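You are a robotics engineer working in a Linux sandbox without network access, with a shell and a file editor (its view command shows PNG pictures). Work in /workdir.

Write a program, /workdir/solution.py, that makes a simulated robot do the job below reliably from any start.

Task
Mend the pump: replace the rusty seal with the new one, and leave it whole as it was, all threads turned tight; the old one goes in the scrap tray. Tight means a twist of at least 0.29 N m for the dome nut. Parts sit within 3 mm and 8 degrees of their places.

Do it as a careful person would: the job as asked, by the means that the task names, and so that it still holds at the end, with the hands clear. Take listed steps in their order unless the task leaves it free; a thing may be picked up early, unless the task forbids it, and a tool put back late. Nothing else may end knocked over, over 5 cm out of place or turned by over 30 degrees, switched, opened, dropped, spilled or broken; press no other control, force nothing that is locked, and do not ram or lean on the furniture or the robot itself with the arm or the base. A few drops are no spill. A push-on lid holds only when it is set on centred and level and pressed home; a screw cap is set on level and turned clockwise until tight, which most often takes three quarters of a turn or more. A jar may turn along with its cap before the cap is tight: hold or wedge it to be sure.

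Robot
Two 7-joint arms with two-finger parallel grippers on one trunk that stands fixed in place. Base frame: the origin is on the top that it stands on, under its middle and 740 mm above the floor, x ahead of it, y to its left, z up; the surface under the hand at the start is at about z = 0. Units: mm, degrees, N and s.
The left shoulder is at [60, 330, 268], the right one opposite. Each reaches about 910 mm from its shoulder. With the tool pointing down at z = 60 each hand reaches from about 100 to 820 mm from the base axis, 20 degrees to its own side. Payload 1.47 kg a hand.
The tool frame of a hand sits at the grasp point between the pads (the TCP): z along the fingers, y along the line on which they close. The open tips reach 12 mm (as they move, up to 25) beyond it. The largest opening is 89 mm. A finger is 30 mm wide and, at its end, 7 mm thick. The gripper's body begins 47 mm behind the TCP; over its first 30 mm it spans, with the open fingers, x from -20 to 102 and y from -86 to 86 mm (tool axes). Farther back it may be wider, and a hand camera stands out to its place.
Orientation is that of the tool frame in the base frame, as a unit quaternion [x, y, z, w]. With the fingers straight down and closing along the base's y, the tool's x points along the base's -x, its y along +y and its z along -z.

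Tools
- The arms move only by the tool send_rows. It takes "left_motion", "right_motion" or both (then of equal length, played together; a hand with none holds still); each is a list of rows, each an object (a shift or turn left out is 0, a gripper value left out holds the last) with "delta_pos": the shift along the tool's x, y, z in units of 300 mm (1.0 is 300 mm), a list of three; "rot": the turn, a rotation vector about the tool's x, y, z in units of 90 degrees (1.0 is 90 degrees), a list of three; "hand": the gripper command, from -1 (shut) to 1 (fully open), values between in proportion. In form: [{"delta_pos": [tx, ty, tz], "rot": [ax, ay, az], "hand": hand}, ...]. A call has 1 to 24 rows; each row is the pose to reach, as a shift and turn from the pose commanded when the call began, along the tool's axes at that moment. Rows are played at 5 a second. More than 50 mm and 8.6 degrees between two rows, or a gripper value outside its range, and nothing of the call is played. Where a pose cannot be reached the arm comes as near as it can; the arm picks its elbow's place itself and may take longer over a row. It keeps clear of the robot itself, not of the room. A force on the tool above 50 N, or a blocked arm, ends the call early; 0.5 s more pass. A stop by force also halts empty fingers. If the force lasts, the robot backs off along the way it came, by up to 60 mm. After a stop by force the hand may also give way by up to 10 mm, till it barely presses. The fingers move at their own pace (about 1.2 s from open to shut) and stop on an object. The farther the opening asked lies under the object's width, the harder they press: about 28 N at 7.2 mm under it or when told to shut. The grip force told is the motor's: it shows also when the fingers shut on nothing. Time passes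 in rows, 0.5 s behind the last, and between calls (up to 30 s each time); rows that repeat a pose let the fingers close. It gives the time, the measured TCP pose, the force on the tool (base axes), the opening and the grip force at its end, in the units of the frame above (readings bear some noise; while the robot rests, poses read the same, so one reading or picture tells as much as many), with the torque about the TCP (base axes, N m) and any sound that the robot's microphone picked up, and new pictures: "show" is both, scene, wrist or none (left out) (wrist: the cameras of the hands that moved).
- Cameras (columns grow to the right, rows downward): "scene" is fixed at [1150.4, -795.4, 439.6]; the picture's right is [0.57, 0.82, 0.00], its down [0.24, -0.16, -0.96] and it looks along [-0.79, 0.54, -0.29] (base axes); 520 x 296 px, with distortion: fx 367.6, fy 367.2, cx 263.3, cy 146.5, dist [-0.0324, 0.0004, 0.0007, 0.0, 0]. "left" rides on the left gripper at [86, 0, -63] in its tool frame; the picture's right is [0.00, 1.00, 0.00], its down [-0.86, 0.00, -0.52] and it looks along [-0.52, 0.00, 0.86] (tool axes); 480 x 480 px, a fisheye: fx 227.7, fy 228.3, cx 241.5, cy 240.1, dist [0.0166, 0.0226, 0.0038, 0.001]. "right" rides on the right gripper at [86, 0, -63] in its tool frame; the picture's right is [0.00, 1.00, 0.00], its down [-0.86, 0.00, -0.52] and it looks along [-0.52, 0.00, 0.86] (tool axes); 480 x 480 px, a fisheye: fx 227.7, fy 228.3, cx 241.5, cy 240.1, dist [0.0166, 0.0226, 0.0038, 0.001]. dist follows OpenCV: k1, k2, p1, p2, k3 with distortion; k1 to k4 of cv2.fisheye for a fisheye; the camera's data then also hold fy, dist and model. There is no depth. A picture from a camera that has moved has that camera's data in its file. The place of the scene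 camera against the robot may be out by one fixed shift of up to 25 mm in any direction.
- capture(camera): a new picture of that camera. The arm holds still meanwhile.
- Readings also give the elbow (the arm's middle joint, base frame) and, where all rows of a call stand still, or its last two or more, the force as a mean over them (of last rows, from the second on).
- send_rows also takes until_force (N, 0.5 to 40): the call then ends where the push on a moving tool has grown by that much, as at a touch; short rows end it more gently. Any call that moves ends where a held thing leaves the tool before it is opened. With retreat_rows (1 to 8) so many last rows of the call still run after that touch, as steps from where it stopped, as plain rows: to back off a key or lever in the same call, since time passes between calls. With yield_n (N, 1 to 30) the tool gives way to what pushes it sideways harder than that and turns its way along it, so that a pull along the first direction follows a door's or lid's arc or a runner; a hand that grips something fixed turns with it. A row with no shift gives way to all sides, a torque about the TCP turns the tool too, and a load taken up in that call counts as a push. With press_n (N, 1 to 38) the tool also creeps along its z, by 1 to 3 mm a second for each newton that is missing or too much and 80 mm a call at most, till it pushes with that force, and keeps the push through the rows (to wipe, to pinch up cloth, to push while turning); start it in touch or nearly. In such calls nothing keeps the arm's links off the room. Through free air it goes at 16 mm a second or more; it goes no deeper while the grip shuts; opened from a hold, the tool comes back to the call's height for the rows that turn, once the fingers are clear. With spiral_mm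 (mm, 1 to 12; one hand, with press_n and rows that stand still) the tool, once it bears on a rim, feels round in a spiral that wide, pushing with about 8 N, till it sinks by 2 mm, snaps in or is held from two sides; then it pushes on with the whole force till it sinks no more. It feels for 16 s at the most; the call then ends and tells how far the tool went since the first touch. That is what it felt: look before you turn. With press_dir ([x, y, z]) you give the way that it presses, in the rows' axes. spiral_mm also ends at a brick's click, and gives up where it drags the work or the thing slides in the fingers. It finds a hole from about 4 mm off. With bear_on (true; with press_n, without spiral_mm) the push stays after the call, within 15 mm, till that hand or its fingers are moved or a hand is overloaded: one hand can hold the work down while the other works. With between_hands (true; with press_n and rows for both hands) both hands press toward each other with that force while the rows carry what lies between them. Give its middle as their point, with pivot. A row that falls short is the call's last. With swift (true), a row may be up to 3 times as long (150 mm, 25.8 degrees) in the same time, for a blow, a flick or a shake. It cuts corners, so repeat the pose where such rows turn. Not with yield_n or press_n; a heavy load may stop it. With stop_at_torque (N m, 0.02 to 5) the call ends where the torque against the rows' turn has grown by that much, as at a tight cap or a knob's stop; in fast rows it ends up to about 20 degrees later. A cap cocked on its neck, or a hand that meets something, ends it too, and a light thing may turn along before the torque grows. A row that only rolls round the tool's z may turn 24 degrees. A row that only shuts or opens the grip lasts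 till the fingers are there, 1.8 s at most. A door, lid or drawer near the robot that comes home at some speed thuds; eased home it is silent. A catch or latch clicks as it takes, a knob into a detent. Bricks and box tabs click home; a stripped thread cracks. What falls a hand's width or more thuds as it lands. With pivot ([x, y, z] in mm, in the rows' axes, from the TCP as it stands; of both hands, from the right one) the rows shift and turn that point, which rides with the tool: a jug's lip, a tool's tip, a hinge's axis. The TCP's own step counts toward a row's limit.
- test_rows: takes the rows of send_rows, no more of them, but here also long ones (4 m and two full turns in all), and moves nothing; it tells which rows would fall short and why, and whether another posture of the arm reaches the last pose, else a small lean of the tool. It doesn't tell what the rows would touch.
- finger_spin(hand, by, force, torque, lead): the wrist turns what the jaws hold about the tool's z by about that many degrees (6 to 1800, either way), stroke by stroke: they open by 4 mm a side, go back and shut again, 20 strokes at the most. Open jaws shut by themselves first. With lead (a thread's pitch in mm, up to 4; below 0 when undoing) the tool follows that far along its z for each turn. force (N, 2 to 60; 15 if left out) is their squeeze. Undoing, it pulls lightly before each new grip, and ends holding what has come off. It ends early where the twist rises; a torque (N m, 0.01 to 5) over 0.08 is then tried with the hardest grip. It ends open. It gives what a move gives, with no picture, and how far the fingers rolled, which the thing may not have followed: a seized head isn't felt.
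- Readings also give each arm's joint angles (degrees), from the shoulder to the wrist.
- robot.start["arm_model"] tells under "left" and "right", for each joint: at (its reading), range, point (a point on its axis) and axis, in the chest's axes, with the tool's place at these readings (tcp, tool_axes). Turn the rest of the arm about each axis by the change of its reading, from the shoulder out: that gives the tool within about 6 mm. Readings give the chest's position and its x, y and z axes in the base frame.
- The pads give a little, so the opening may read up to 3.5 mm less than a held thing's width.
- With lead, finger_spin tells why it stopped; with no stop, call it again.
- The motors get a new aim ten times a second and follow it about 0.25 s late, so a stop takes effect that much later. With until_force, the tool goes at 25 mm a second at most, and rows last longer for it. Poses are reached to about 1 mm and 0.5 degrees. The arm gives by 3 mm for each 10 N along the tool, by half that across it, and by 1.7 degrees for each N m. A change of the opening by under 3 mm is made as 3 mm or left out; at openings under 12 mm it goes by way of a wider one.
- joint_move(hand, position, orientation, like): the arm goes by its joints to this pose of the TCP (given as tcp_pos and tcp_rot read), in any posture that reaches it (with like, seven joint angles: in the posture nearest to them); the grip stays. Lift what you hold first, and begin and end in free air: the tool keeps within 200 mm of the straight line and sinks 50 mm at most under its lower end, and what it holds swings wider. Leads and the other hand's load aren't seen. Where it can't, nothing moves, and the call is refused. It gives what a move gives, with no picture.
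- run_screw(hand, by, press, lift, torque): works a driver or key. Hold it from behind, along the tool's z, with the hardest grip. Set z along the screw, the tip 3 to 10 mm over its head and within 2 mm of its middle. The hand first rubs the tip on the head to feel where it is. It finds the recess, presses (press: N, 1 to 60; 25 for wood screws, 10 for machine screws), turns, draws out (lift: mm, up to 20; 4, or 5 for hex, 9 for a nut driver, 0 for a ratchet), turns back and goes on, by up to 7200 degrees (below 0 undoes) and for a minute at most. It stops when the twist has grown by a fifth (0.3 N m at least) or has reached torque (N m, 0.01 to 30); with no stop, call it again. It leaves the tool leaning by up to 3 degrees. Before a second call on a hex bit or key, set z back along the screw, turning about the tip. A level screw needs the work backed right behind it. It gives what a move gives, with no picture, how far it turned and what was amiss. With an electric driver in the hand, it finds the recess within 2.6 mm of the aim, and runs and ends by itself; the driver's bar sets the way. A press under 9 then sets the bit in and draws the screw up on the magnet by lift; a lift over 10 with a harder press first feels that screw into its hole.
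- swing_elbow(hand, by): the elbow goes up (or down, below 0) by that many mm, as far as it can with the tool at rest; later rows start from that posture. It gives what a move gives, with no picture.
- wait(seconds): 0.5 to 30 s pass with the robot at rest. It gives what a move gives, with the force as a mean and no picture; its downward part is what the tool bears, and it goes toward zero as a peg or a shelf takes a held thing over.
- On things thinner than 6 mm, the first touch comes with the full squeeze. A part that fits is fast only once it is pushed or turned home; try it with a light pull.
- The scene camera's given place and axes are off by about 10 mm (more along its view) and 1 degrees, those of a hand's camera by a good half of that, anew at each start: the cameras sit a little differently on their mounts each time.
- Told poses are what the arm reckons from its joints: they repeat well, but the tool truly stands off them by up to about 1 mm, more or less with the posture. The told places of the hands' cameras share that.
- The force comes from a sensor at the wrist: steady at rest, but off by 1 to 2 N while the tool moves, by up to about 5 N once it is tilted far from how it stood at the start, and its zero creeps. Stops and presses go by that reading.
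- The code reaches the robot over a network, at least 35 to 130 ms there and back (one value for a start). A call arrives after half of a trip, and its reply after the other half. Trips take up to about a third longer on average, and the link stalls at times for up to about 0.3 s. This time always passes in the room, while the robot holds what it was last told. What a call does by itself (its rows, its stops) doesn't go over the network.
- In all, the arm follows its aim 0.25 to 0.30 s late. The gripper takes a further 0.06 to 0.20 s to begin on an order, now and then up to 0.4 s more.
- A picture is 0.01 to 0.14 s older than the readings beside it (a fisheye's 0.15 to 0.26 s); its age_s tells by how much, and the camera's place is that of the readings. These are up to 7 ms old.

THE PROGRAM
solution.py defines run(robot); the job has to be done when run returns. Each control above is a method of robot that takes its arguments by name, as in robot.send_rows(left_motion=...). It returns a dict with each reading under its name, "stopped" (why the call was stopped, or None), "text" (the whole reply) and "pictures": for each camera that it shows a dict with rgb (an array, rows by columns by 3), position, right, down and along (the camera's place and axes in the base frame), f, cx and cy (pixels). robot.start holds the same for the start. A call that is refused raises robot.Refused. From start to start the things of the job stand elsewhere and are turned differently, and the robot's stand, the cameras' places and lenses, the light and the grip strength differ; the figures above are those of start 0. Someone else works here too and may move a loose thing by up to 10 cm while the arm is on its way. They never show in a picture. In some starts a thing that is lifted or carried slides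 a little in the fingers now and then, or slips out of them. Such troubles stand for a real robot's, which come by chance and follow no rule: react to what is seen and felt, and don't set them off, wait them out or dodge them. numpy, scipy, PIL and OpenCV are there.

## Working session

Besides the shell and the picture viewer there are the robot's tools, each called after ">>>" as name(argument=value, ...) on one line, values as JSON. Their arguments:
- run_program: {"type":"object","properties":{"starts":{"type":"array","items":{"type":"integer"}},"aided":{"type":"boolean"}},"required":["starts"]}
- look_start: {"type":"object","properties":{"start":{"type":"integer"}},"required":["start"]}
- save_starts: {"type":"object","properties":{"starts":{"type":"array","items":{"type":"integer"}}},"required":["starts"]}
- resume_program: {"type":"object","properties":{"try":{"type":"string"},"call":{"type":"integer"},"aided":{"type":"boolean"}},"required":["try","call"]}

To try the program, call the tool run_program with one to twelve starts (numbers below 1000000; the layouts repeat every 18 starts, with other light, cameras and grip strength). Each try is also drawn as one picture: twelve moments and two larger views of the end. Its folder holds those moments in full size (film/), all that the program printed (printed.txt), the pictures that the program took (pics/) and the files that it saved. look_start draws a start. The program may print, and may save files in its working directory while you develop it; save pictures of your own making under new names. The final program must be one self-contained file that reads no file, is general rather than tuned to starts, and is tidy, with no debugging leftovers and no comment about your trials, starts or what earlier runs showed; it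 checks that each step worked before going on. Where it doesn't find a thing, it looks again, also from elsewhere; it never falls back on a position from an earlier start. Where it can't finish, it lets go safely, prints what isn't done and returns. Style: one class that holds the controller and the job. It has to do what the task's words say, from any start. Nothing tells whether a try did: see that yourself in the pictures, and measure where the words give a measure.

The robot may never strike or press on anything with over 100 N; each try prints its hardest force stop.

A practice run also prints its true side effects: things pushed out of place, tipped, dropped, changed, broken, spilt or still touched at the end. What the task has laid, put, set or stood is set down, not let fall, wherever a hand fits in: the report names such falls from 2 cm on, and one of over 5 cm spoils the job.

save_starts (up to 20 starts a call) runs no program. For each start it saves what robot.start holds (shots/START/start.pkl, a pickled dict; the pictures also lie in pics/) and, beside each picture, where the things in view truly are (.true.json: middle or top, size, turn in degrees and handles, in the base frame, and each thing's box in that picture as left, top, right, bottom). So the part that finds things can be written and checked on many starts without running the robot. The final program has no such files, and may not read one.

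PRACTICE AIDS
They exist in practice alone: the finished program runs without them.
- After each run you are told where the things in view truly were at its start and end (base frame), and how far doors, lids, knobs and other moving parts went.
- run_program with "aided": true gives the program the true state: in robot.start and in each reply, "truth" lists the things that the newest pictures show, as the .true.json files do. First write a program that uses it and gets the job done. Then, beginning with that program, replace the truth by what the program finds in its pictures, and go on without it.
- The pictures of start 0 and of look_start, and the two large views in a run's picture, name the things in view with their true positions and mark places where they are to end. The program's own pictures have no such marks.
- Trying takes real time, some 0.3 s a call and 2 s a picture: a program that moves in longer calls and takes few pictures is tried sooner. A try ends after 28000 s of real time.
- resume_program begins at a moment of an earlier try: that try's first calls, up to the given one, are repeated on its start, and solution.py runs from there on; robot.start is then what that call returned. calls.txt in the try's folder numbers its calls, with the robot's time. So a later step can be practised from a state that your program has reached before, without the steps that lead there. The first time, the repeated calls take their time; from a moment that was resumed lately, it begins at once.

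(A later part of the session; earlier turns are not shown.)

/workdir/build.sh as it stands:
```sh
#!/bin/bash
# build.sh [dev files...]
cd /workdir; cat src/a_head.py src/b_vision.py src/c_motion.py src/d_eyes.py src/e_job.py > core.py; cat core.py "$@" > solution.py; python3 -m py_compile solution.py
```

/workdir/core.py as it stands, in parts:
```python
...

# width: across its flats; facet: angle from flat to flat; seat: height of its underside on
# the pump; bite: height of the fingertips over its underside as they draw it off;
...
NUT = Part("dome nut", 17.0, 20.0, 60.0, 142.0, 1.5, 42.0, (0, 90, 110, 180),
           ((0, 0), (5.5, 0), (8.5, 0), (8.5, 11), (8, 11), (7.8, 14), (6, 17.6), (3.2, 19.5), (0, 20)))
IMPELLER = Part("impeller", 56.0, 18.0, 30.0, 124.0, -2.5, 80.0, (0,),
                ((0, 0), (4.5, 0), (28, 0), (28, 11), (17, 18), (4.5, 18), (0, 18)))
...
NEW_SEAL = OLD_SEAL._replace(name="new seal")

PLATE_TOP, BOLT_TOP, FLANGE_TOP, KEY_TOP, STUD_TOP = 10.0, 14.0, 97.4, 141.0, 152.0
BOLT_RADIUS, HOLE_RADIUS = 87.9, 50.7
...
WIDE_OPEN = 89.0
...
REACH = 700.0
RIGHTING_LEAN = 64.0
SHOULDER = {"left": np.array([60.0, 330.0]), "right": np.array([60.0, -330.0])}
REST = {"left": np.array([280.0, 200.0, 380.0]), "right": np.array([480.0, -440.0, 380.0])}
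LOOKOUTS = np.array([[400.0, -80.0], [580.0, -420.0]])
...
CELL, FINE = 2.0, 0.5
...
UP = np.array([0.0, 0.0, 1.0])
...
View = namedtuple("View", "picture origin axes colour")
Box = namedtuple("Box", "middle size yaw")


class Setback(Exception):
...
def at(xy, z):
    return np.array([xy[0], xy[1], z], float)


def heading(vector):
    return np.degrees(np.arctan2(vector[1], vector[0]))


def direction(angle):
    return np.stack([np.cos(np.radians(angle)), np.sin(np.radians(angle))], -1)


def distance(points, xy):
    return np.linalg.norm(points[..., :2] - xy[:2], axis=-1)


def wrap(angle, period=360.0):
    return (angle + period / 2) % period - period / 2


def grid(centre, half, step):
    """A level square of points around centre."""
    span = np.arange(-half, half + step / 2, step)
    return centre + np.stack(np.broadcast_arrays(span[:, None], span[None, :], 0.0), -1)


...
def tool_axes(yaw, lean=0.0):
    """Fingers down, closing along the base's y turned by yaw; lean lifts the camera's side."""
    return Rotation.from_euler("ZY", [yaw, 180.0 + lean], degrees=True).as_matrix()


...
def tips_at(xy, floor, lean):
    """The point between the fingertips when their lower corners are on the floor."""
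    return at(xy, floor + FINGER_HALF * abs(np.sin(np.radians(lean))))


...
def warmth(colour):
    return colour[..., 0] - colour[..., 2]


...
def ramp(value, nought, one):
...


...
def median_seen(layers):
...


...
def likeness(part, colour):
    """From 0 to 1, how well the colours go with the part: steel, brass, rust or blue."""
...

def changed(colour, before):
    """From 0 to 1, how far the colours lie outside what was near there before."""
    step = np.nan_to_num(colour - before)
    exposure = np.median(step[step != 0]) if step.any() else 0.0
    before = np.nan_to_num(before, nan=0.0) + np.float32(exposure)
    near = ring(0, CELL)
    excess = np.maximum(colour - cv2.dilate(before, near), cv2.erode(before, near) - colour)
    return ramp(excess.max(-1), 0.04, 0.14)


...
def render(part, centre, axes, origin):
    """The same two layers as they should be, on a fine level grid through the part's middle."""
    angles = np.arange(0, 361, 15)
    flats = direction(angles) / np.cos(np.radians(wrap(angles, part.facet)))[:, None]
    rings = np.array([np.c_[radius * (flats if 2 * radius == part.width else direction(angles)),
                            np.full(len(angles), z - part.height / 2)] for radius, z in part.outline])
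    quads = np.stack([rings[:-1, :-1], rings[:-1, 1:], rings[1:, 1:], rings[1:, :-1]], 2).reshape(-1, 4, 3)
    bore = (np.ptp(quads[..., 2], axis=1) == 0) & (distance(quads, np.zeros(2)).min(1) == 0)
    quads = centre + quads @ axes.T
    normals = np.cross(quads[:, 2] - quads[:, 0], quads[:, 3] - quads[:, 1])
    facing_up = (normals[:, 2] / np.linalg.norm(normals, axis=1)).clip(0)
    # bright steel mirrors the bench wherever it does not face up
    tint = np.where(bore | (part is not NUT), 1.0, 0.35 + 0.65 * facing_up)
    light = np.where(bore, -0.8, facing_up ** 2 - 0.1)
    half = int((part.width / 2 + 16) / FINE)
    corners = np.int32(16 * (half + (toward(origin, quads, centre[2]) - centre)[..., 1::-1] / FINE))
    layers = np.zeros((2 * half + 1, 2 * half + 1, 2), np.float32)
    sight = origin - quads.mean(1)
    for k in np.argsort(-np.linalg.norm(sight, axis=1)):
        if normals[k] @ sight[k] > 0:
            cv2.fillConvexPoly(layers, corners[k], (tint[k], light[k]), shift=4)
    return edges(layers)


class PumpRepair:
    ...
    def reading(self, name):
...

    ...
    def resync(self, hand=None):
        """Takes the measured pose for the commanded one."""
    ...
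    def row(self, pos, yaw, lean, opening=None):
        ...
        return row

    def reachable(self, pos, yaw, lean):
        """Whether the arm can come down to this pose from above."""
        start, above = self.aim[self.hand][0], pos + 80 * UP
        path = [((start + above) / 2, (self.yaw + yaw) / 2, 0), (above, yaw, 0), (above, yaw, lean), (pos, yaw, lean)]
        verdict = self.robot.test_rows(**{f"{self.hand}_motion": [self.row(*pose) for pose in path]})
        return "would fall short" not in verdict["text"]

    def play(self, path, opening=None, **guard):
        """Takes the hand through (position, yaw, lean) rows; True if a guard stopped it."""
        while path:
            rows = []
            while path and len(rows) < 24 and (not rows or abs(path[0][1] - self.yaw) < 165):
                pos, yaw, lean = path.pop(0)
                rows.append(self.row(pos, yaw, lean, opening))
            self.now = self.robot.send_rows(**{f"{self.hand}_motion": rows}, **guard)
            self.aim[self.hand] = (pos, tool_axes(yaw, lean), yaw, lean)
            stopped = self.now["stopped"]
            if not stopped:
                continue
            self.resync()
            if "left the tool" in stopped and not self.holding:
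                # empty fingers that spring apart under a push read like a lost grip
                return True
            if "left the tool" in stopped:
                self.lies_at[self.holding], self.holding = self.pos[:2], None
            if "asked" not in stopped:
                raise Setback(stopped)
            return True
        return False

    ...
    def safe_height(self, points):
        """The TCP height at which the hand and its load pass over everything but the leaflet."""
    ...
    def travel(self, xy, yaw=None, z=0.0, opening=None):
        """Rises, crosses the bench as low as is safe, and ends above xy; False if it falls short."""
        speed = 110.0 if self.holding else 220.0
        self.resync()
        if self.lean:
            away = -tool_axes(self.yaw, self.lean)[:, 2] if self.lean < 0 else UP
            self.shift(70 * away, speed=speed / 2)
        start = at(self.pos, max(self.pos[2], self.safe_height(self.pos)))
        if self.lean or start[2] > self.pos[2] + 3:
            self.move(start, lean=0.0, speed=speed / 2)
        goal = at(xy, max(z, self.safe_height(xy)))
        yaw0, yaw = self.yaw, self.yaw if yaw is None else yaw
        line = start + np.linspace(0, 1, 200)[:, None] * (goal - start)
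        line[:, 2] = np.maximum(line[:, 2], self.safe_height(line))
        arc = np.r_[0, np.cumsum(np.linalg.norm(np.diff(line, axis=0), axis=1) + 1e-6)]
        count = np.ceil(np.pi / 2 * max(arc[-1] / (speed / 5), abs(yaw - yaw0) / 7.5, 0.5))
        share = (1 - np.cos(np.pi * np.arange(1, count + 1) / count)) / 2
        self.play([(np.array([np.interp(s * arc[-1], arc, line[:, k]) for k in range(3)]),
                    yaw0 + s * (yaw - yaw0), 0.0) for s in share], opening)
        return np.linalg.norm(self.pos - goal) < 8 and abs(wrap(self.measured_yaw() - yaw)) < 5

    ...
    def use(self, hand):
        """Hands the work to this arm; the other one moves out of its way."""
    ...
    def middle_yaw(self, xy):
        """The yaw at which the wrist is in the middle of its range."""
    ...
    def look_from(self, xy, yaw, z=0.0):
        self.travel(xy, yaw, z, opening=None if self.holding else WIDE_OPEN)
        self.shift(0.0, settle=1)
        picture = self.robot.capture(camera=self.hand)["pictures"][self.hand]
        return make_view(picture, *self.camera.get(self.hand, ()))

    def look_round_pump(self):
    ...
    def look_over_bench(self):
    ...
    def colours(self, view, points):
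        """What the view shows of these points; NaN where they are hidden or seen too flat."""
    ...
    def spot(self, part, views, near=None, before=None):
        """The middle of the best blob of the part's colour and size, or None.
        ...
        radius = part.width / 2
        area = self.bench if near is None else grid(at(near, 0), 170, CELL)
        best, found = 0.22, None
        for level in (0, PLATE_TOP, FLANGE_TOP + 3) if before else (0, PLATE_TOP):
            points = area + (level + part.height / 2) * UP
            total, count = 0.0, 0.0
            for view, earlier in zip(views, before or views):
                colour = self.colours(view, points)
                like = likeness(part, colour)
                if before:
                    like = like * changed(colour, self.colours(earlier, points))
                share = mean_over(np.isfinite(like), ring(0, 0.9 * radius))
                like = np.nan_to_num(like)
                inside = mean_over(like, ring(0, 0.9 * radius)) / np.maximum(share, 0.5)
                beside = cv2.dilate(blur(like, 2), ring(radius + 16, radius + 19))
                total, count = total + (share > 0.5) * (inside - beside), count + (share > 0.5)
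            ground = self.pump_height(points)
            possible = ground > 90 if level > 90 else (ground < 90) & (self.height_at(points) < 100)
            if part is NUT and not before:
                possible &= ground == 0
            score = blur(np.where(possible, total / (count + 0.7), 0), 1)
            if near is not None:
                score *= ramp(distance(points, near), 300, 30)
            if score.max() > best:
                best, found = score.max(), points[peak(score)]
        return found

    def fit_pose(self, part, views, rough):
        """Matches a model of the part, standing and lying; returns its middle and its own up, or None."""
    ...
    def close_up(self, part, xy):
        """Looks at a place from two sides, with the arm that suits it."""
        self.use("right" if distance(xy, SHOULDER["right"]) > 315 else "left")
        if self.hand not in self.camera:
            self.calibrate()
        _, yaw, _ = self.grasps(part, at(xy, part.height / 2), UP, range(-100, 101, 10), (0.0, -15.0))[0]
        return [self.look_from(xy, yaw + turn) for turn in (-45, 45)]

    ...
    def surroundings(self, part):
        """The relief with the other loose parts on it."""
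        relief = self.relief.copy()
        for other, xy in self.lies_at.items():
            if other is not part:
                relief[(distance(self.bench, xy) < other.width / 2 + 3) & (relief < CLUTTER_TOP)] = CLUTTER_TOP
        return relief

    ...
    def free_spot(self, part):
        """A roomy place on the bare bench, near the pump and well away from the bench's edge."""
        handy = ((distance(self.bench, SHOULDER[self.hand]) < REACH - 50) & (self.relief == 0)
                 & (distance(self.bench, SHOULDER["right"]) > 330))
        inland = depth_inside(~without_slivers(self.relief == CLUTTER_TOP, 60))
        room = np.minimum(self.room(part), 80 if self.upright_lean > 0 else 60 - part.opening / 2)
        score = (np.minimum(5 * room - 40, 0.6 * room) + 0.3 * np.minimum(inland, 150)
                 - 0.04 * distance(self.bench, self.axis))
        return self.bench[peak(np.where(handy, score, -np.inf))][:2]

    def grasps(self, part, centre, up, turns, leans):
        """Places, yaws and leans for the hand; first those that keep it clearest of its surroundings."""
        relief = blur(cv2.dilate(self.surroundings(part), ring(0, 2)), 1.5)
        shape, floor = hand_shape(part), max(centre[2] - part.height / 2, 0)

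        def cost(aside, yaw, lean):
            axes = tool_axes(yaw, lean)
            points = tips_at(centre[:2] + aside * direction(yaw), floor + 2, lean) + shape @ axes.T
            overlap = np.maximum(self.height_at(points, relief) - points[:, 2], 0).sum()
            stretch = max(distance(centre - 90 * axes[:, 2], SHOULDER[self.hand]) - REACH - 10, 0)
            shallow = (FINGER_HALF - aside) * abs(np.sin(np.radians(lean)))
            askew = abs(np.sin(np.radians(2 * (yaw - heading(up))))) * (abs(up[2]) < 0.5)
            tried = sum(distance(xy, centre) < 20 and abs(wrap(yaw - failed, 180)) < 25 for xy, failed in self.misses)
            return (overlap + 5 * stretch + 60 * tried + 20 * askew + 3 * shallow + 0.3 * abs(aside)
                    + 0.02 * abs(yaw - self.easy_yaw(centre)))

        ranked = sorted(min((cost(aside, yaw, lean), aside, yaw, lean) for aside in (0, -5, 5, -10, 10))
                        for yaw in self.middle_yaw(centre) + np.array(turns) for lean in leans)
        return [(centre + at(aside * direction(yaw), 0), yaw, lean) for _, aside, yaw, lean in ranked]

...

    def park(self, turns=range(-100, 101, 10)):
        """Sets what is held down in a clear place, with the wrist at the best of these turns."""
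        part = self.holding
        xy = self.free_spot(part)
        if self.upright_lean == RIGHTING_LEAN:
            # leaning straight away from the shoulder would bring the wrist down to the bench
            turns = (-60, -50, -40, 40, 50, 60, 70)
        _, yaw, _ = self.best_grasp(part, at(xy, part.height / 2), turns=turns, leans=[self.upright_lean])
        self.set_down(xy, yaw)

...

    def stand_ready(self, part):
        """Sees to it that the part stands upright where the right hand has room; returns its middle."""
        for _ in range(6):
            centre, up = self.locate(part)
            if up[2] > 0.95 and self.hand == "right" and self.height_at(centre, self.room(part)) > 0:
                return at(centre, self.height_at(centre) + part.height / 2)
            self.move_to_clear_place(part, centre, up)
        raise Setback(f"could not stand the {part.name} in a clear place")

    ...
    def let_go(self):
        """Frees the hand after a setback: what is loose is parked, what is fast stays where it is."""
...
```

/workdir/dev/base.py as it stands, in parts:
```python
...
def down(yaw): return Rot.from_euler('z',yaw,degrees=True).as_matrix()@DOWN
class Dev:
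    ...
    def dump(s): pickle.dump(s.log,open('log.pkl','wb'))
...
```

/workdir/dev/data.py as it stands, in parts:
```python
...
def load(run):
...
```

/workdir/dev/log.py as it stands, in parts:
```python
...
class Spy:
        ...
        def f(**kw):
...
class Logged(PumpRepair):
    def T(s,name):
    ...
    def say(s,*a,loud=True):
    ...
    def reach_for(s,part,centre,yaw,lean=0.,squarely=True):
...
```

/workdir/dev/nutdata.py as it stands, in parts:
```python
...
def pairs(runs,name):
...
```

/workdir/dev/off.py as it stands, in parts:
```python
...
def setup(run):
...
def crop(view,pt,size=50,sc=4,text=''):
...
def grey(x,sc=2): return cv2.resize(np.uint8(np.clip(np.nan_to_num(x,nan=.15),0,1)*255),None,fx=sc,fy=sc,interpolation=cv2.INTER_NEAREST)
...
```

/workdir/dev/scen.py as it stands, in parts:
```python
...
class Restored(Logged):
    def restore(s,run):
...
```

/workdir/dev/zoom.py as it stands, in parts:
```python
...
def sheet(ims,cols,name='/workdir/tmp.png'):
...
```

```bash
cd /workdir && python3 - <<'E'
from dev.ed import *
sub('a_head','RIGHTING_LEAN = 64.0\n','BACK_LEAN = -25.0\n')
sub('a_head','REST = {"left": np.array([280.0, 200.0, 380.0])','REST = {"left": np.array([330.0, 330.0, 380.0])')
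sub('c_motion','''            stopped = self.now["stopped"]
            if not stopped:
                continue
            self.resync()
''','''            stopped = self.now["stopped"]
            if stopped or "out of reach" in self.now["text"]:
                self.resync()
            if not stopped:
                continue
''')
sub('c_motion','''        goal = at(xy, max(z, self.safe_height(xy)))
''','''        if self.reading("elbow")[2] < 350:
            self.now = self.robot.swing_elbow(hand=self.hand, by=200)
            self.resync()
        goal = at(xy, max(z, self.safe_height(xy)))
''')
sub('d_eyes','''        self.travel(xy, yaw, z, opening=None if self.holding else WIDE_OPEN)
''','''        shoulder = SHOULDER[self.hand]
        xy = shoulder + (xy - shoulder) * min(REACH / distance(xy, shoulder), 1)
        self.travel(xy, yaw, z, opening=None if self.holding else WIDE_OPEN)
''')
sub('d_eyes','''            stretch = max(distance(centre - 90 * axes[:, 2], SHOULDER[self.hand]) - REACH - 10, 0)
''','''            wrist = centre - (330 if lean < 0 else 90) * axes[:, 2]
            stretch = max(distance(wrist, SHOULDER[self.hand]) - REACH, 0)
''')
cut('d_eyes','        return [(centre + at(aside',None,'''        return [Grasp(centre + at(aside * direction(yaw), 0), yaw, lean, cost) for cost, aside, yaw, lean in ranked]

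    def best_grasp(self, part, centre, up=UP, turns=range(-150, 151, 10), leans=(0.0, -8.0, -15.0, BACK_LEAN, 35.0)):
        """The best of the grasps that the arm can reach; the cost is infinite if there is none."""
        floor = max(centre[2] - part.height / 2, 0)
        grasps = self.grasps(part, centre, up, turns, leans)
        for grasp in grasps[:25]:
            if self.reachable(tips_at(grasp.place, floor, grasp.lean), grasp.yaw, grasp.lean):
                return grasp
        return grasps[0]._replace(cost=np.inf)
''')
sub('d_eyes','''        _, yaw, _ = self.grasps(part, at(xy, part.height / 2), UP, range(-100, 101, 10), (0.0, -15.0))[0]
''','''        yaw = self.grasps(part, at(xy, part.height / 2), UP, range(-100, 101, 10), (0.0, -15.0))[0].yaw
''')
sub('d_eyes','80 if self.upright_lean > 0 else 60 - part.opening / 2','60 - part.opening / 2')
sub('a_head','''Box = namedtuple("Box", "middle size yaw")
''','''Box = namedtuple("Box", "middle size yaw")
Grasp = namedtuple("Grasp", "place yaw lean cost")
''')
cut('c_motion','    def reachable','    def play','''    def reachable(self, tips, yaw, lean):
        """Whether the arm can bring the fingertips down to this place from above."""
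        start, pos = self.aim[self.hand][0], tips - 24 * tool_axes(yaw, lean)[:, 2]
        above = pos + 80 * UP
        path = [((start + above) / 2, (self.yaw + yaw) / 2, 0), (above, yaw, 0), (above, yaw, lean), (pos, yaw, lean)]
        verdict = self.robot.test_rows(**{f"{self.hand}_motion": [self.row(*pose) for pose in path]})
        return "would fall short" not in verdict["text"]

''')
cut('e_job','    def park(self','    def stand_ready','''    def park(self):
        """Sets what is held down in a clear place."""
        part = self.holding
        centre = at(self.free_spot(part), part.height / 2)
        self.set_down(centre[:2], self.best_grasp(part, centre, UP, range(-100, 101, 10), [self.upright_lean]).yaw)

    def pick_up(self, part, centre, up):
        """Grips a part however it lies."""
        place, yaw, lean, _ = self.best_grasp(part, centre, up)
        self.reach_for(part, place, yaw, lean, squarely=False)

    def tip_over(self, part, centre, up):
        """Turns a part by a quarter toward standing upright; False if the hand has no room for that.

        The hand leans back to grip it, with the part's top toward the camera, and forward to set it down."""
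        turns = [wrap(heading(up) + 180 - self.middle_yaw(centre))] if up[2] > -0.5 else range(-150, 151, 10)
        place, yaw, lean, cost = self.best_grasp(part, centre, up, turns, [BACK_LEAN])
        if cost > 45 or abs(turns[0]) > 160:
            return False
        self.reach_for(part, place, yaw, lean, squarely=False)
        self.upright_lean = 62.0 if part is IMPELLER and up[2] < -0.5 else 50.0
        self.park()
        return True

    def move_to_clear_place(self, part, centre, up):
        """A part on its side is also turned so that it can be tipped over there."""
        self.pick_up(part, centre, up)
        if abs(up[2]) > 0.5:
            self.park()
            return
        centre = at(self.free_spot(part), part.height / 2)
        handy = self.best_grasp(part, centre, UP, range(-120, 121, 10), [BACK_LEAN]).yaw
        middle = self.middle_yaw(centre)
        turn = wrap(self.yaw + handy - heading(up) - 180 - middle)
        self.set_down(centre[:2], middle + np.clip(turn, -150, 150))

''')
sub('e_job','''            self.move_to_clear_place(part, centre, up)
        raise''','''            if up[2] > 0.5 or not self.tip_over(part, centre, up):
                self.move_to_clear_place(part, centre, up)
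        raise''')
sub('e_job','for _ in range(6):\n            centre, up','for _ in range(7):\n            centre, up')
E
cat > dev/s4.py <<'E'
class Scenario(Restored):
    def see(s,part,survey=False):
        s.robot.tag='locate '+part.name
        s.close_up(part,s.lies_at[part]); c,yaw,tilt=s.T(part.name); c=np.array(c)
        if distance(c,s.lies_at[part])>15: s.close_up(part,c[:2])
        s.lies_at[part]=c[:2]; s.say('SEE',part.name,c,yaw,tilt)
        if survey: s.robot.tag='survey '+part.name; s.look_round_pump(); s.look_over_bench()
        return c,tilt
    def set_down(s,xy,yaw,floor=0.):
        s.last_yaw=yaw; super().set_down(xy,yaw,floor)
    def main(s):
        s.restore('026_start4'); s.lies_at[NUT]=np.array([600.,-517.]); s.lies_at[IMPELLER]=np.array([697.,-446.]); s.axis=np.array([318.1,-176.3])
        s.hand='left'; s.use('right')
        for part in (IMPELLER,NEW_SEAL):
            c,tilt=s.see(part)
            for k in range(4):
                up=at(-direction(s.last_yaw),0) if abs(tilt-90)<30 else -UP
                try:
                    if not s.tip_over(part,c,up): s.say('NO ROOM'); s.move_to_clear_place(part,c,up)
                except Setback as e: s.say('SETBACK',e); s.let_go()
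                c,tilt=s.see(part,k<2)
E
./build.sh dev/log.py dev/scen.py dev/s4.py
```

```text
(no output)
```

>>> resume_program(try="026_start4", call=222, aided=true)

```text
start 4: the program ran to its end; ended at 1035 s after 328 calls; force stops 0; side effects: none; picture: runs/029_start4/film.png
truly, at the start (base frame, mm): new seal middle [274.0, 6.0, 21.0], turned 98.0 degrees; impeller middle [318.0, -177.0, 133.0], turned 135.0 degrees; dome nut middle [318.0, -177.0, 152.0], turned 135.0 degrees; rusty seal middle [318.0, -177.0, 115.0], turned 135.0 degrees; scrap tray top [467.0, -410.0, 4.0], turned 135.0 degrees; leaflet middle [342.0, -612.0, 133.0], turned 134.0 degrees; coolant pump middle [318.0, -177.0, 76.0], turned 135.0 degrees; scrap tray middle [467.0, -410.0, 14.0], turned 135.0 degrees; spares board middle [223.0, 15.0, 6.0], turned 152.0 degrees; pump spanner middle [542.0, -326.0, 25.0], turned 123.0 degrees; spanner rest middle [542.0, -326.0, 11.0], turned 123.0 degrees
truly, at the end (base frame, mm): new seal middle [677.0, -529.0, 17.0], turned 22.0 degrees; impeller middle [689.0, -431.0, 9.0], turned 102.0 degrees; dome nut middle [600.0, -517.0, 10.0], turned -19.0 degrees; rusty seal middle [468.0, -411.0, 13.0], turned 104.0 degrees; scrap tray top [467.0, -410.0, 4.0], turned 135.0 degrees; scrap tray middle [467.0, -410.0, 14.0], turned 135.0 degrees; spanner rest middle [542.0, -326.0, 11.0], turned 123.0 degrees; pump spanner middle [542.0, -326.0, 25.0], turned 123.0 degrees; leaflet middle [342.0, -612.0, 133.0], turned 134.0 degrees
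0 t480 axis [ 317.2 -175.8] yaw 44.9 ([318.0, -177.0, 76.0], 135.0, 0) seal [270.  14.] tray [ 463.5 -406.5]
7 t497 SEE impeller [ 697. -446.    9.] 90.0 0
7 t497 reach impeller [ 697.1 -436.     9. ] 90 -25.0
15 t512 w 55.9 [ 696.8 -444.3   26.9]
15 t512 set_down impeller [ 698. -444.] 90 62.0
33 t541 SEE impeller [ 699. -441.   29.] -179.0 90
52 t577 reach impeller [ 699. -431.   29.] 90 -25.0
62 t594 w 55.9 [ 699.2 -439.8   32.8]
62 t594 set_down impeller [ 698. -444.] 130 50.0
80 t624 SEE impeller [ 690. -435.   25.] -51.0 165
99 t660 reach impeller [ 688.2 -425.2   25. ] 101 -25.0
109 t676 w 56.4 [ 689.2 -433.1   28.8]
109 t676 set_down impeller [ 698. -444.] 90 62.0
127 t705 SEE impeller [ 699. -443.   29.] 1.0 90
127 t705 reach impeller [ 699. -433.   29.] 90 -25.0
137 t722 w 55.9 [ 699.1 -442.1   30.8]
137 t722 set_down impeller [ 698. -444.] 130 50.0
161 t763 SEE impeller [ 689. -431.    9.] 102.0 0
167 t775 SEE new seal [274.   6.  21.] 98.0 0
167 t775 reach new seal [264.1   4.7  21. ] 188 -25.0
175 t792 w 32.9 [273.4   5.9  41.6]
175 t792 set_down new seal [ 678. -530.] 112 50.0
195 t832 SEE new seal [ 676. -528.   17.] 22.0 90
214 t869 NO ROOM
214 t869 reach new seal [ 676. -528.   17.] 112 0.0
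221 t881 w 33.1 [ 676.1 -528.    25.5]
221 t881 set_down new seal [ 678. -530.] 62 0.0
236 t903 SEE new seal [ 679. -530.   16.] -28.0 90
255 t940 reach new seal [ 683.7 -521.2   16. ] 62 -25.0
266 t958 w 32.9 [ 679.2 -529.3   29.2]
266 t958 set_down new seal [ 678. -530.] 112 50.0
284 t988 SEE new seal [ 674. -523.    9.] 21.0 180
284 t988 reach new seal [ 675.3 -513.1    9. ] 83 -25.0
292 t1003 w 32.9 [ 674.  -522.6   29.7]
292 t1003 set_down new seal [ 678. -530.] 112 50.0
   ! 295 right hand out of reach, approached as far as the arm can: row 1
311 t1035 SEE new seal [ 677. -529.   17.] 22.0 90
elbow min -327 z 197 t 1034.7 calls 311 cpu 7
```

```bash
cd /workdir && awk '$1+0>0{split($0,a,"/"); if (a[2]+0<385) print}' runs/029_start4/trace.txt | cut -c1-150 | head -30; cat > dev/t6.py <<'E'
from dev.nutdata import *
ims=[]
for n in ('impeller','new seal'):
    for r,i,a,V,t in pairs(sys.argv[1:],n):
        ims+=[crop(v,t['centre'],70,2,'%s %s %s'%(i,t['tilt'],t['centre'][2])) for v in V]
sheet(ims,6)
E
python3 -m dev.t6 029_start4
```

```text
11 506.0 send_r r [696.8, -443.9, 38.8] y90 F [0.2, -1.0, 0.4] Tz 0.02 w 80.0 e-17/382 l-25 
12 508.1 send_r r [697.2, -444.3, 20.4] y90 F [-0.4, -0.8, 1.5] Tz 0.01 w 80.0 e-16/373 l-25 U
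13 509.4 send_r r [697.1, -444.2, 20.4] y90 F [-0.2, -0.5, 1.8] Tz 0.03 w 80.0 e-16/373 l-25 U
14 510.4 send_r r [696.7, -444.4, 27.1] y90 F [0.1, -0.7, 0.5] Tz 0.01 w 80.0 e-18/377 l-25 
15 512.5 send_r r [696.8, -444.3, 26.9] y90 F [0.0, -0.4, 0.6] Tz 0.02 w 55.9 e-17/375 l-25 
19 520.5 send_r r [698.0, -425.1, 80.0] y90 F [-0.2, 1.4, 0.4] Tz 0.07 w 55.9 e103/300 l62 
20 521.9 send_r r [697.9, -425.0, 51.3] y90 F [0.0, 1.5, 0.3] Tz 0.05 w 55.9 e104/282 l62 
21 524.1 send_r r [698.0, -425.1, 26.8] y90 F [0.1, 1.4, 2.5] Tz 0.03 w 55.9 e104/269 l62 U
22 525.4 send_r r [698.0, -424.9, 26.7] y90 F [0.3, 1.4, 3.0] Tz 0.03 w 55.9 e104/268 l62 U
23 526.1 send_r r [697.9, -425.0, 27.0] y90 F [0.0, 1.4, 1.1] Tz 0.07 w 55.9 e103/270 l62 
24 527.3 send_r r [697.9, -425.0, 27.0] y90 F [0.1, 1.6, 2.1] Tz 0.05 w 69.7 e103/270 l62 
25 528.9 send_r r [697.9, -425.0, 62.5] y90 F [-0.1, 1.7, 1.8] Tz 0.06 w 69.7 e104/289 l62 
26 530.5 send_r r [698.1, -425.9, 132.3] y90 F [0.0, 1.8, 1.9] Tz 0.05 w 69.7 e100/324 l62 
102 665.6 send_r r [694.4, -451.9, 95.8] y100 F [0.2, -0.8, 0.5] Tz 0.01 w 79.6 e-5/360 l-25 
103 668.4 send_r r [690.2, -433.7, 55.0] y100 F [0.2, -0.6, 0.8] Tz 0.01 w 79.6 e12/354 l-25 
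104 670.8 send_r r [691.1, -433.0, 22.0] y100 F [0.4, -0.8, 0.9] Tz 0.03 w 79.6 e15/339 l-25 
105 671.8 send_r r [690.6, -432.8, 29.1] y100 F [0.1, -0.5, 0.3] Tz 0.01 w 79.6 e15/342 l-25 
106 672.7 send_r r [690.7, -433.8, 29.3] y101 F [0.3, -0.6, 0.3] Tz 0.01 w 79.6 e13/340 l-25 
107 673.7 send_r r [689.1, -433.6, 27.5] y100 F [0.2, -0.6, 0.3] Tz 0.01 w 79.6 e15/341 l-25 
108 674.7 send_r r [689.4, -433.1, 28.9] y100 F [0.1, -0.6, 0.4] Tz 0.0 w 79.6 e16/343 l-25 
109 676.4 send_r r [689.2, -433.1, 28.8] y100 F [0.3, -0.6, 0.5] Tz 0.02 w 56.4 e15/341 l-25 
110 679.1 send_r r [694.2, -461.8, 92.2] y101 F [0.2, -0.6, -1.2] Tz 0.01 w 56.4 e-3/345 l-25 
111 680.6 send_r r [694.6, -462.7, 92.4] y101 F [0.1, -0.4, -1.5] Tz 0.01 w 56.4 e63/356 l0 
112 681.8 send_r r [697.6, -425.7, 79.8] y90 F [0.1, -0.8, -1.6] Tz 0.01 w 56.4 e74/350 l0 
113 684.2 send_r r [698.3, -425.1, 80.6] y90 F [0.1, 1.3, 0.5] Tz 0.04 w 56.4 e100/206 l62 
114 685.6 send_r r [698.2, -425.3, 51.3] y90 F [0.1, 1.7, 0.6] Tz 0.04 w 56.4 e99/206 l62 
115 687.6 send_r r [698.1, -425.5, 29.4] y90 F [0.2, 1.3, 1.4] Tz 0.04 w 55.9 e97/197 l62 U
116 688.9 send_r r [698.4, -425.7, 29.4] y90 F [0.3, 0.9, 2.0] Tz 0.02 w 55.9 e98/202 l62 U
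117 689.7 send_r r [698.2, -425.4, 29.4] y90 F [0.3, 1.4, 0.7] Tz 0.01 w 55.9 e97/200 l62 
118 691.1 send_r r [698.4, -425.2, 30.2] y90 F [0.2, 1.8, 2.2] Tz 0.02 w 69.7 e97/200 l62 
```

View /workdir/tmp.png

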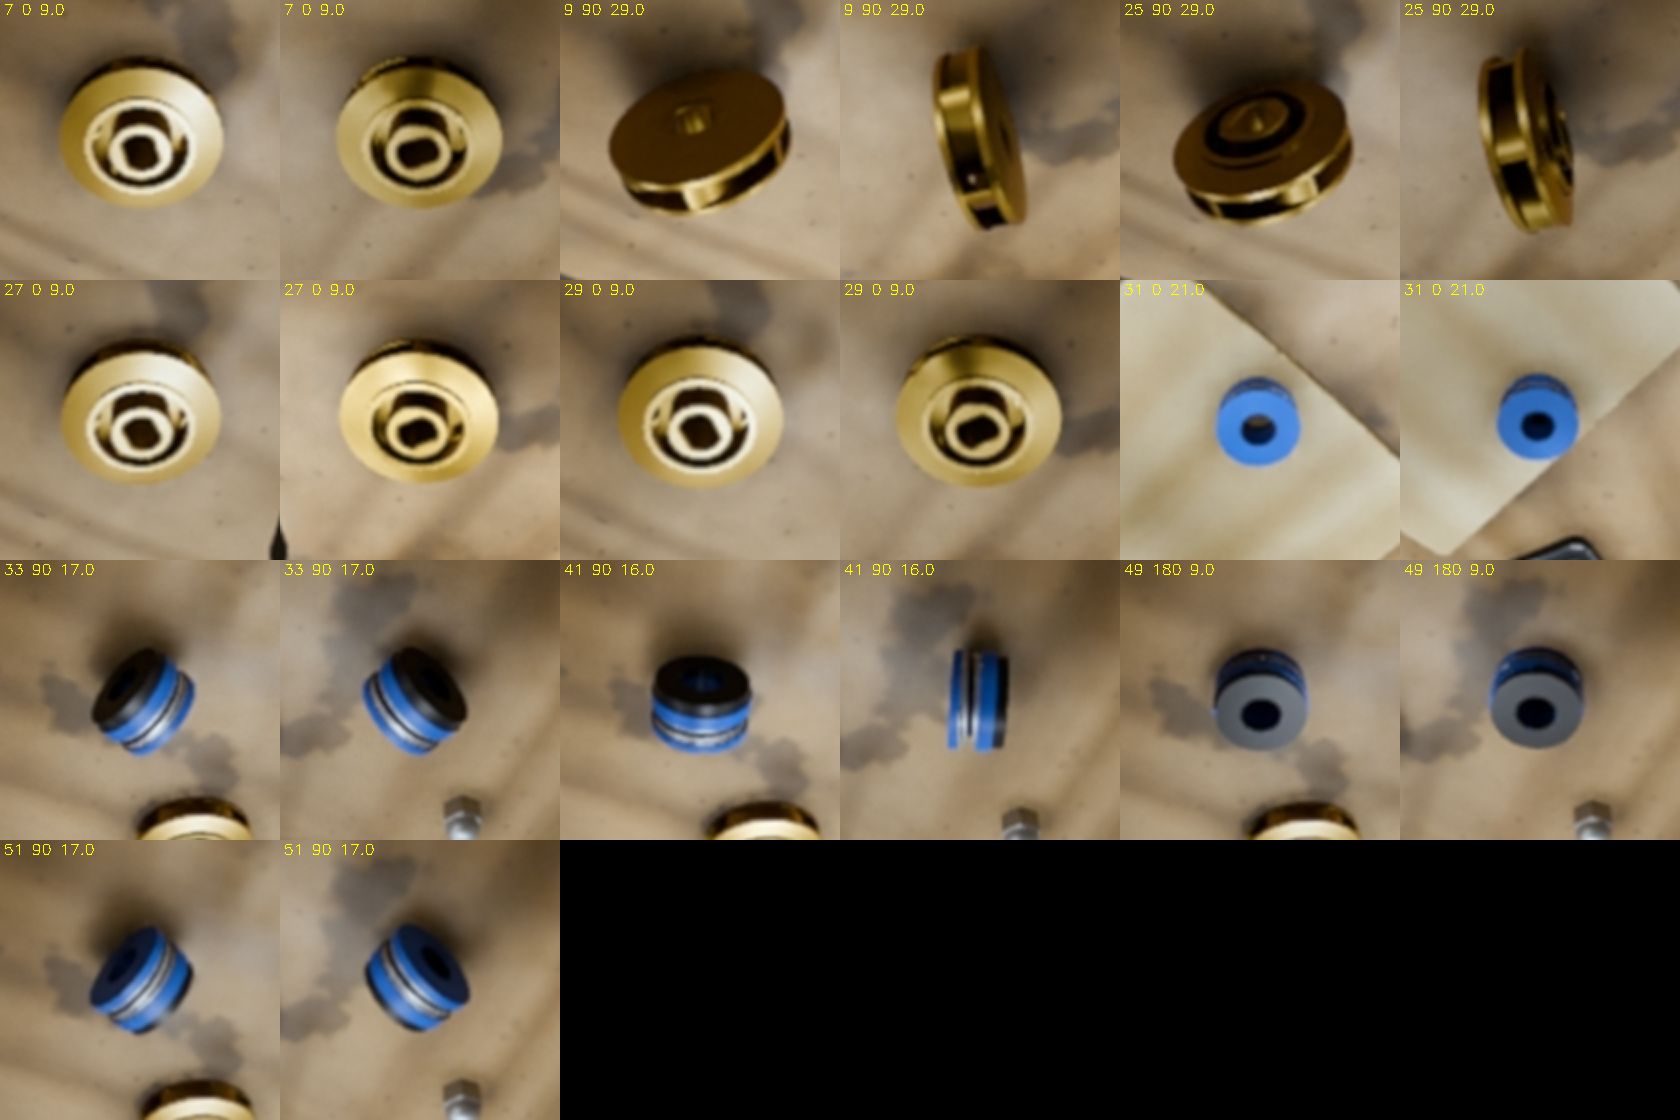

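```bash
cd /workdir && cat > dev/t7.py <<'E'
from dev.off import *
a=setup('029_start4'); ims=[]
for i in range(17,25): print(i,a.P[i]['tag'],T(a.P[i]).get('impeller',{}).get('centre'),T(a.P[i]).get('impeller',{}).get('tilt'))
ims+=[crop(v,(690,-435,12),70,2) for v in a.V([17,18])]+[crop(v,(690,-435,12),35,4) for v in a.V([24])]
b=setup('026_start12')
for i,p in enumerate(b.P):
    t=T(p).get('rusty seal')
    if t and t['tilt']>100 and p['tag'].startswith('locate') and len(ims)<12 and distance(np.array(p['now']['right_tcp_pos']),np.array(t['centre']))<40: ims.append(crop(b.V([i])[0],t['centre'],70,2,str(i)))
sheet(ims,6)
E
python3 -m dev.t7
```

```text
17 locate impeller None None
18 locate impeller None None
19 survey impeller None None
20 survey impeller None None
21 survey impeller None None
22 survey impeller None None
23 survey impeller None None
24 survey impeller None None
```

View /workdir/tmp.png

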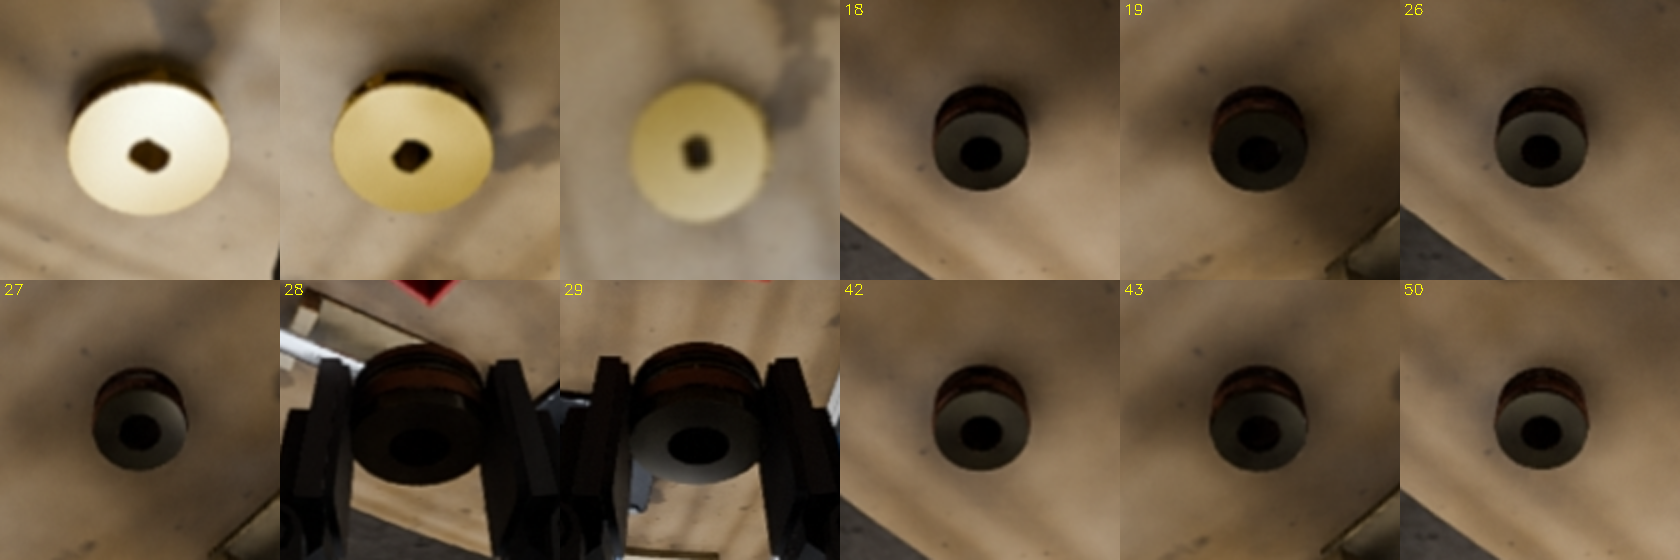

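```bash
cd /workdir && python3 - <<'E'
from dev.ed import *
cut('a_head','# width: across its flats','PLATE_TOP, BOLT_TOP','''# how a surface shows against the bench: its (tint, light) where it faces sideways, and where it faces up
STEEL, BRASS = ((0.35, -0.1), (1.0, 0.9)), ((0.6, -0.7), (1.0, 0.7))
BLUE, RUST = ((1.0, -0.1), (1.0, 0.9)), ((1.0, -0.7), (1.0, -0.4))
CARBON, HOLE = ((0.0, -0.9), (0.0, -0.2)), ((0.7, -1.0), (0.7, -1.0))

# width: across its flats; facet: angle from flat to flat; seat: height of its underside on
# the pump; bite: height of the fingertips over its underside as they draw it off;
# opening: of the jaws on the way to it; tilts: the ways it can lie;
# outline: (radius, height, surface up to there) from the middle of its underside round to its top
Part = namedtuple("Part", "name width height facet seat bite opening tilts outline")
NUT = Part("dome nut", 17.0, 20.0, 60.0, 142.0, 1.5, 42.0, (0, 90, 110, 180),
           ((5.5, 0, HOLE), (8.5, 0, STEEL), (8.5, 11, STEEL), (8, 11, STEEL),
            (7.8, 14, STEEL), (6, 17.6, STEEL), (3.2, 19.5, STEEL), (0, 20, STEEL)))
IMPELLER = Part("impeller", 56.0, 18.0, 30.0, 124.0, -2.5, 80.0, (0, 25, 90, 155, 180),
                ((5.5, 0, HOLE), (28, 0, BRASS), (28, 12, BRASS), (18, 15, BRASS), (18, 18, BRASS),
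                 (15.5, 18, BRASS), (9.5, 18, HOLE), (6, 18, BRASS), (0, 18, HOLE)))
OLD_SEAL, NEW_SEAL = (Part(name, 33.0, 18.0, 22.5, 106.0, 0.7, 56.0, (0, 30, 90, 150, 180),
                           ((7, 0, HOLE), (16.5, 0, CARBON), (16.5, 4.5, CARBON), (16.5, 18, body),
                            (6.5, 18, body), (0, 18, HOLE)))
                      for name, body in (("rusty seal", RUST), ("new seal", BLUE)))

''')
cut('b_vision','    rings = np.array([np.c_[radius','    half = int(','''    rings = np.array([np.c_[radius * (flats if 2 * radius == part.width else direction(angles)),
                            np.full(len(angles), z - part.height / 2)] for radius, z, *_ in ((0, 0), *part.outline)])
    quads = np.stack([rings[:-1, :-1], rings[:-1, 1:], rings[1:, 1:], rings[1:, :-1]], 2).reshape(-1, 4, 3)
    quads = centre + quads @ axes.T
    normals = np.cross(quads[:, 2] - quads[:, 0], quads[:, 3] - quads[:, 1])
    facing_up = (normals[:, 2:] / np.linalg.norm(normals, axis=1, keepdims=True)).clip(0)
    side, top = np.repeat([surface for *_, surface in part.outline], len(angles) - 1, axis=0).swapaxes(0, 1)
    shades = side + (top - side) * facing_up ** [1, 2]
''')
sub('b_vision','(tint[k], light[k])','shades[k].tolist()')
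sub('b_vision','''def changed(colour, before):''','''def carbon(colour):
    """From 0 to 1, how well the colours go with the dark grey underside of a seal."""
    red = colour[..., 0]
    return ramp(warmth(colour), 0.55, 0.35) * ramp(red - median_seen(red.ravel()), -0.1, -0.4)


def changed(colour, before):''')
sub('d_eyes','''                like = likeness(part, colour)
''','''                like = likeness(part, colour)
                if part in (OLD_SEAL, NEW_SEAL):
                    like = np.maximum(like, 0.65 * carbon(colour))
''')
sub('d_eyes','''            if part is NUT and not before:
''','''            for other, xy in self.lies_at.items():
                possible &= (other is part) | (distance(points, xy) > other.width / 2)
            if part is NUT and not before:
''')
sub('e_job','''        self.set_down(centre[:2], self.best_grasp(part, centre, UP, range(-100, 101, 10), [self.upright_lean]).yaw)
''','''        # leaning straight away from the shoulder brings the wrist down, leaning sideways the elbow
        turns = (-50, -40, -30, 30, 40, 50) if self.upright_lean > 0 else range(-100, 101, 10)
        self.set_down(centre[:2], self.best_grasp(part, centre, UP, turns, [self.upright_lean]).yaw)
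''')
E
./build.sh dev/log.py; cat > dev/t3.py <<'E'
from dev.nutdata import *
import dev.t2 as t2, os
from dev.data import RUNS
from multiprocessing import Pool
R=['018_start0','018_start2','018_start7','019_start0','025_start7','029_start4']+['026_start%d'%k for k in(4,13,5,10,12,14)]+os.environ.get('MORE','').split()
def work(r):
    out=[]
    for n,part in PARTS.items():
        if len(sys.argv)>1 and n not in sys.argv[1:]: continue
        D=pairs([r],n)
        if r=='029_start4' and n=='impeller': a=D[0][2]; D.append((r,17,a,a.V([17,18]),dict(centre=[690,-433,9],tilt=180,yaw=0)))
        for r,i,a,V,t in D[:9]:
            c=np.array(t['centre']); a.lies_at={}
            sp=a.spot(part,V,near=c[:2]); f=a.fit_pose(part,V,at(c+[9,-12,0],part.height/2+4+100*(c[2]>90)) if sp is None else sp); s=a.score
            tilt=f and np.degrees(np.arccos(f[1][2])); err=f and f[0]-c
            xy=c[:2]+direction(i*77)*(60+part.width/2); a.fit_pose(part,V,at(xy,part.height/2+4))
            bad=f is None or abs(tilt-t['tilt'])>12 or np.hypot(*err[:2])>2.5 or abs(err[2])>4 or sp is None
            out.append((n,bad,'%s %d true %d fit %s err %s spot %s score %.1f'%(r,i,t['tilt'],f and '%.0f/%.0f'%(tilt,heading(f[1])),err,None if sp is None else '%.0f'%distance(sp,c),s),s,a.score,t['tilt']))
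    return out
if __name__=='__main__':
    cv2.setNumThreads(1)
    with Pool(min(os.cpu_count(),8)) as p: O=sum(p.map(work,R,1),[])
    for n in PARTS:
        o=[x for x in O if x[0]==n]
        if not o: continue
        print(n,len(o),'low',np.sort([x[3] for x in o])[:6],'false',np.sort([x[4] for x in o])[::-1][:6])
        for x in o:
            if x[1] or (x[5]>20 and n!='dome nut' and not x[2].startswith('026_start12')): print('  ','BAD' if x[1] else '   ',x[2])
E
nproc; time timeout 570 python3 -m dev.t3
```

```text
2
dome nut 29 low [2.3 2.7 2.8 3.  3.1 3.1] false [5.3 3.9 3.  2.6 1.8 1.5]
   BAD 019_start0 17 true 94 fit 90/-160 err [ 0.  1. -1.] spot None score 4.8
   BAD 019_start0 25 true 94 fit 90/-160 err [ 0.   0.5 -2. ] spot None score 3.8
   BAD 025_start7 33 true 0 fit 0/0 err [ -4.5   3.  -11. ] spot 3 score 3.0
impeller 14 low [ 4.4  6.3  9.7 11.9 12.1 12.9] false [1.7 1.3 1.3 1.2 1.  1. ]
   BAD 018_start2 25 true 0 fit 180/10 err [ 0.  -0.5 -4. ] spot 2 score 14.2
   BAD 029_start4 9 true 90 fit 90/90 err [-1.  1.  1.] spot None score 6.3
   BAD 029_start4 25 true 90 fit None err None spot None score 4.4
       029_start4 17 true 180 fit 180/10 err [-2.  1. -1.] spot 2 score 9.7
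   BAD 026_start13 15 true 0 fit 180/10 err [ 0. -1. -5.] spot 4 score 15.7
   BAD 026_start5 19 true 0 fit 180/0 err [-2.  0. -8.] spot 4 score 12.1
new seal 24 low [ 8.3  9.8  9.8 10.9 11.  11.8] false [1.8 1.1 0.8 0.8 0.8 0.8]
       018_start7 11 true 27 fit 30/-30 err [ 0. -1.  0.] spot 3 score 11.9
       029_start4 33 true 90 fit 90/110 err [ 0.  1. -1.] spot 4 score 9.8
       029_start4 41 true 90 fit 90/60 err [0.  0.5 1. ] spot 8 score 11.0
       029_start4 49 true 180 fit 180/0 err [0.5 1.  0. ] spot 6 score 8.3
       029_start4 51 true 90 fit 90/-70 err [0. 2. 0.] spot 0 score 9.8
       026_start14 15 true 30 fit 30/-30 err [-1.  0.  0.] spot 0 score 12.2
rusty seal 9 low [ 6.   8.3  9.8 11.8 12.  12.5] false [5.1 2.1 1.7 1.7 1.4 1.1]
   BAD 026_start12 78 true 180 fit 0/0 err [ 0.  -0.5 -1. ] spot None score 9.8
   BAD 026_start12 80 true 180 fit 0/0 err [ 0. -1.  0.] spot None score 8.3
   BAD 026_start12 88 true 180 fit 0/0 err [ 0.  0. -2.] spot None score 6.0
real	4m40.024s
user	9m0.031s
sys	0m2.863s
```

```bash
cd /workdir && cat > dev/cache.py <<'E'
from dev.nutdata import *
import os
def light(a):
    a.P=None; a.first_survey=None; a.robot=None; a.now=None; return a
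def get(r):
    f=f'/workdir/dev/cache_{r}.pkl'
    if not os.path.exists(f):
        D=[]
        for n in PARTS:
            D+=[(n,)+d for d in pairs([r],n)[:9]]
        if r=='029_start4': a=D[0][3]; D.append(('impeller',r,17,a,a.V([17,18]),dict(centre=[690,-433,9],tilt=180,yaw=0)))
        for d in D: light(d[3])
        pickle.dump(D,open(f,'wb'))
    return pickle.load(open(f,'rb'))
R=['018_start0','018_start2','018_start7','019_start0','025_start7','029_start4']+['026_start%d'%k for k in(4,13,5,10,12,14)]+os.environ.get('MORE','').split()
def data(n): return [d[1:] for r in R for d in get(r) if d[0]==n]
E
cat > dev/t7.py <<'E'
from dev.cache import *
ims=[]
for r,i,a,V,t in data('impeller'):
    if t['tilt']==90: continue
    pts=grid(at(t['centre'],18),40,FINE)
    for v in V:
        c=a.colours(v,pts); ims.append(rgb(c,1))
for r,i,a,V,t in data('rusty seal')[-3:]:
    pts=grid(at(t['centre'],18),40,FINE); c=a.colours(V[0],pts); big=a.colours(V[0],grid(at(t['centre'],9),170,CELL))
    ims+=[rgb(c,1),np.dstack([grey(carbon(big),1)[5:166,5:166]]*3)]
sheet(ims,10)
E
time python3 -m dev.t7; du -sh dev/cache_*.pkl | tail -2
```

```text
45M	dev/cache_026_start5.pkl
85M	dev/cache_029_start4.pkl
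real	2m49.918s
user	2m48.620s
sys	0m3.566s
```

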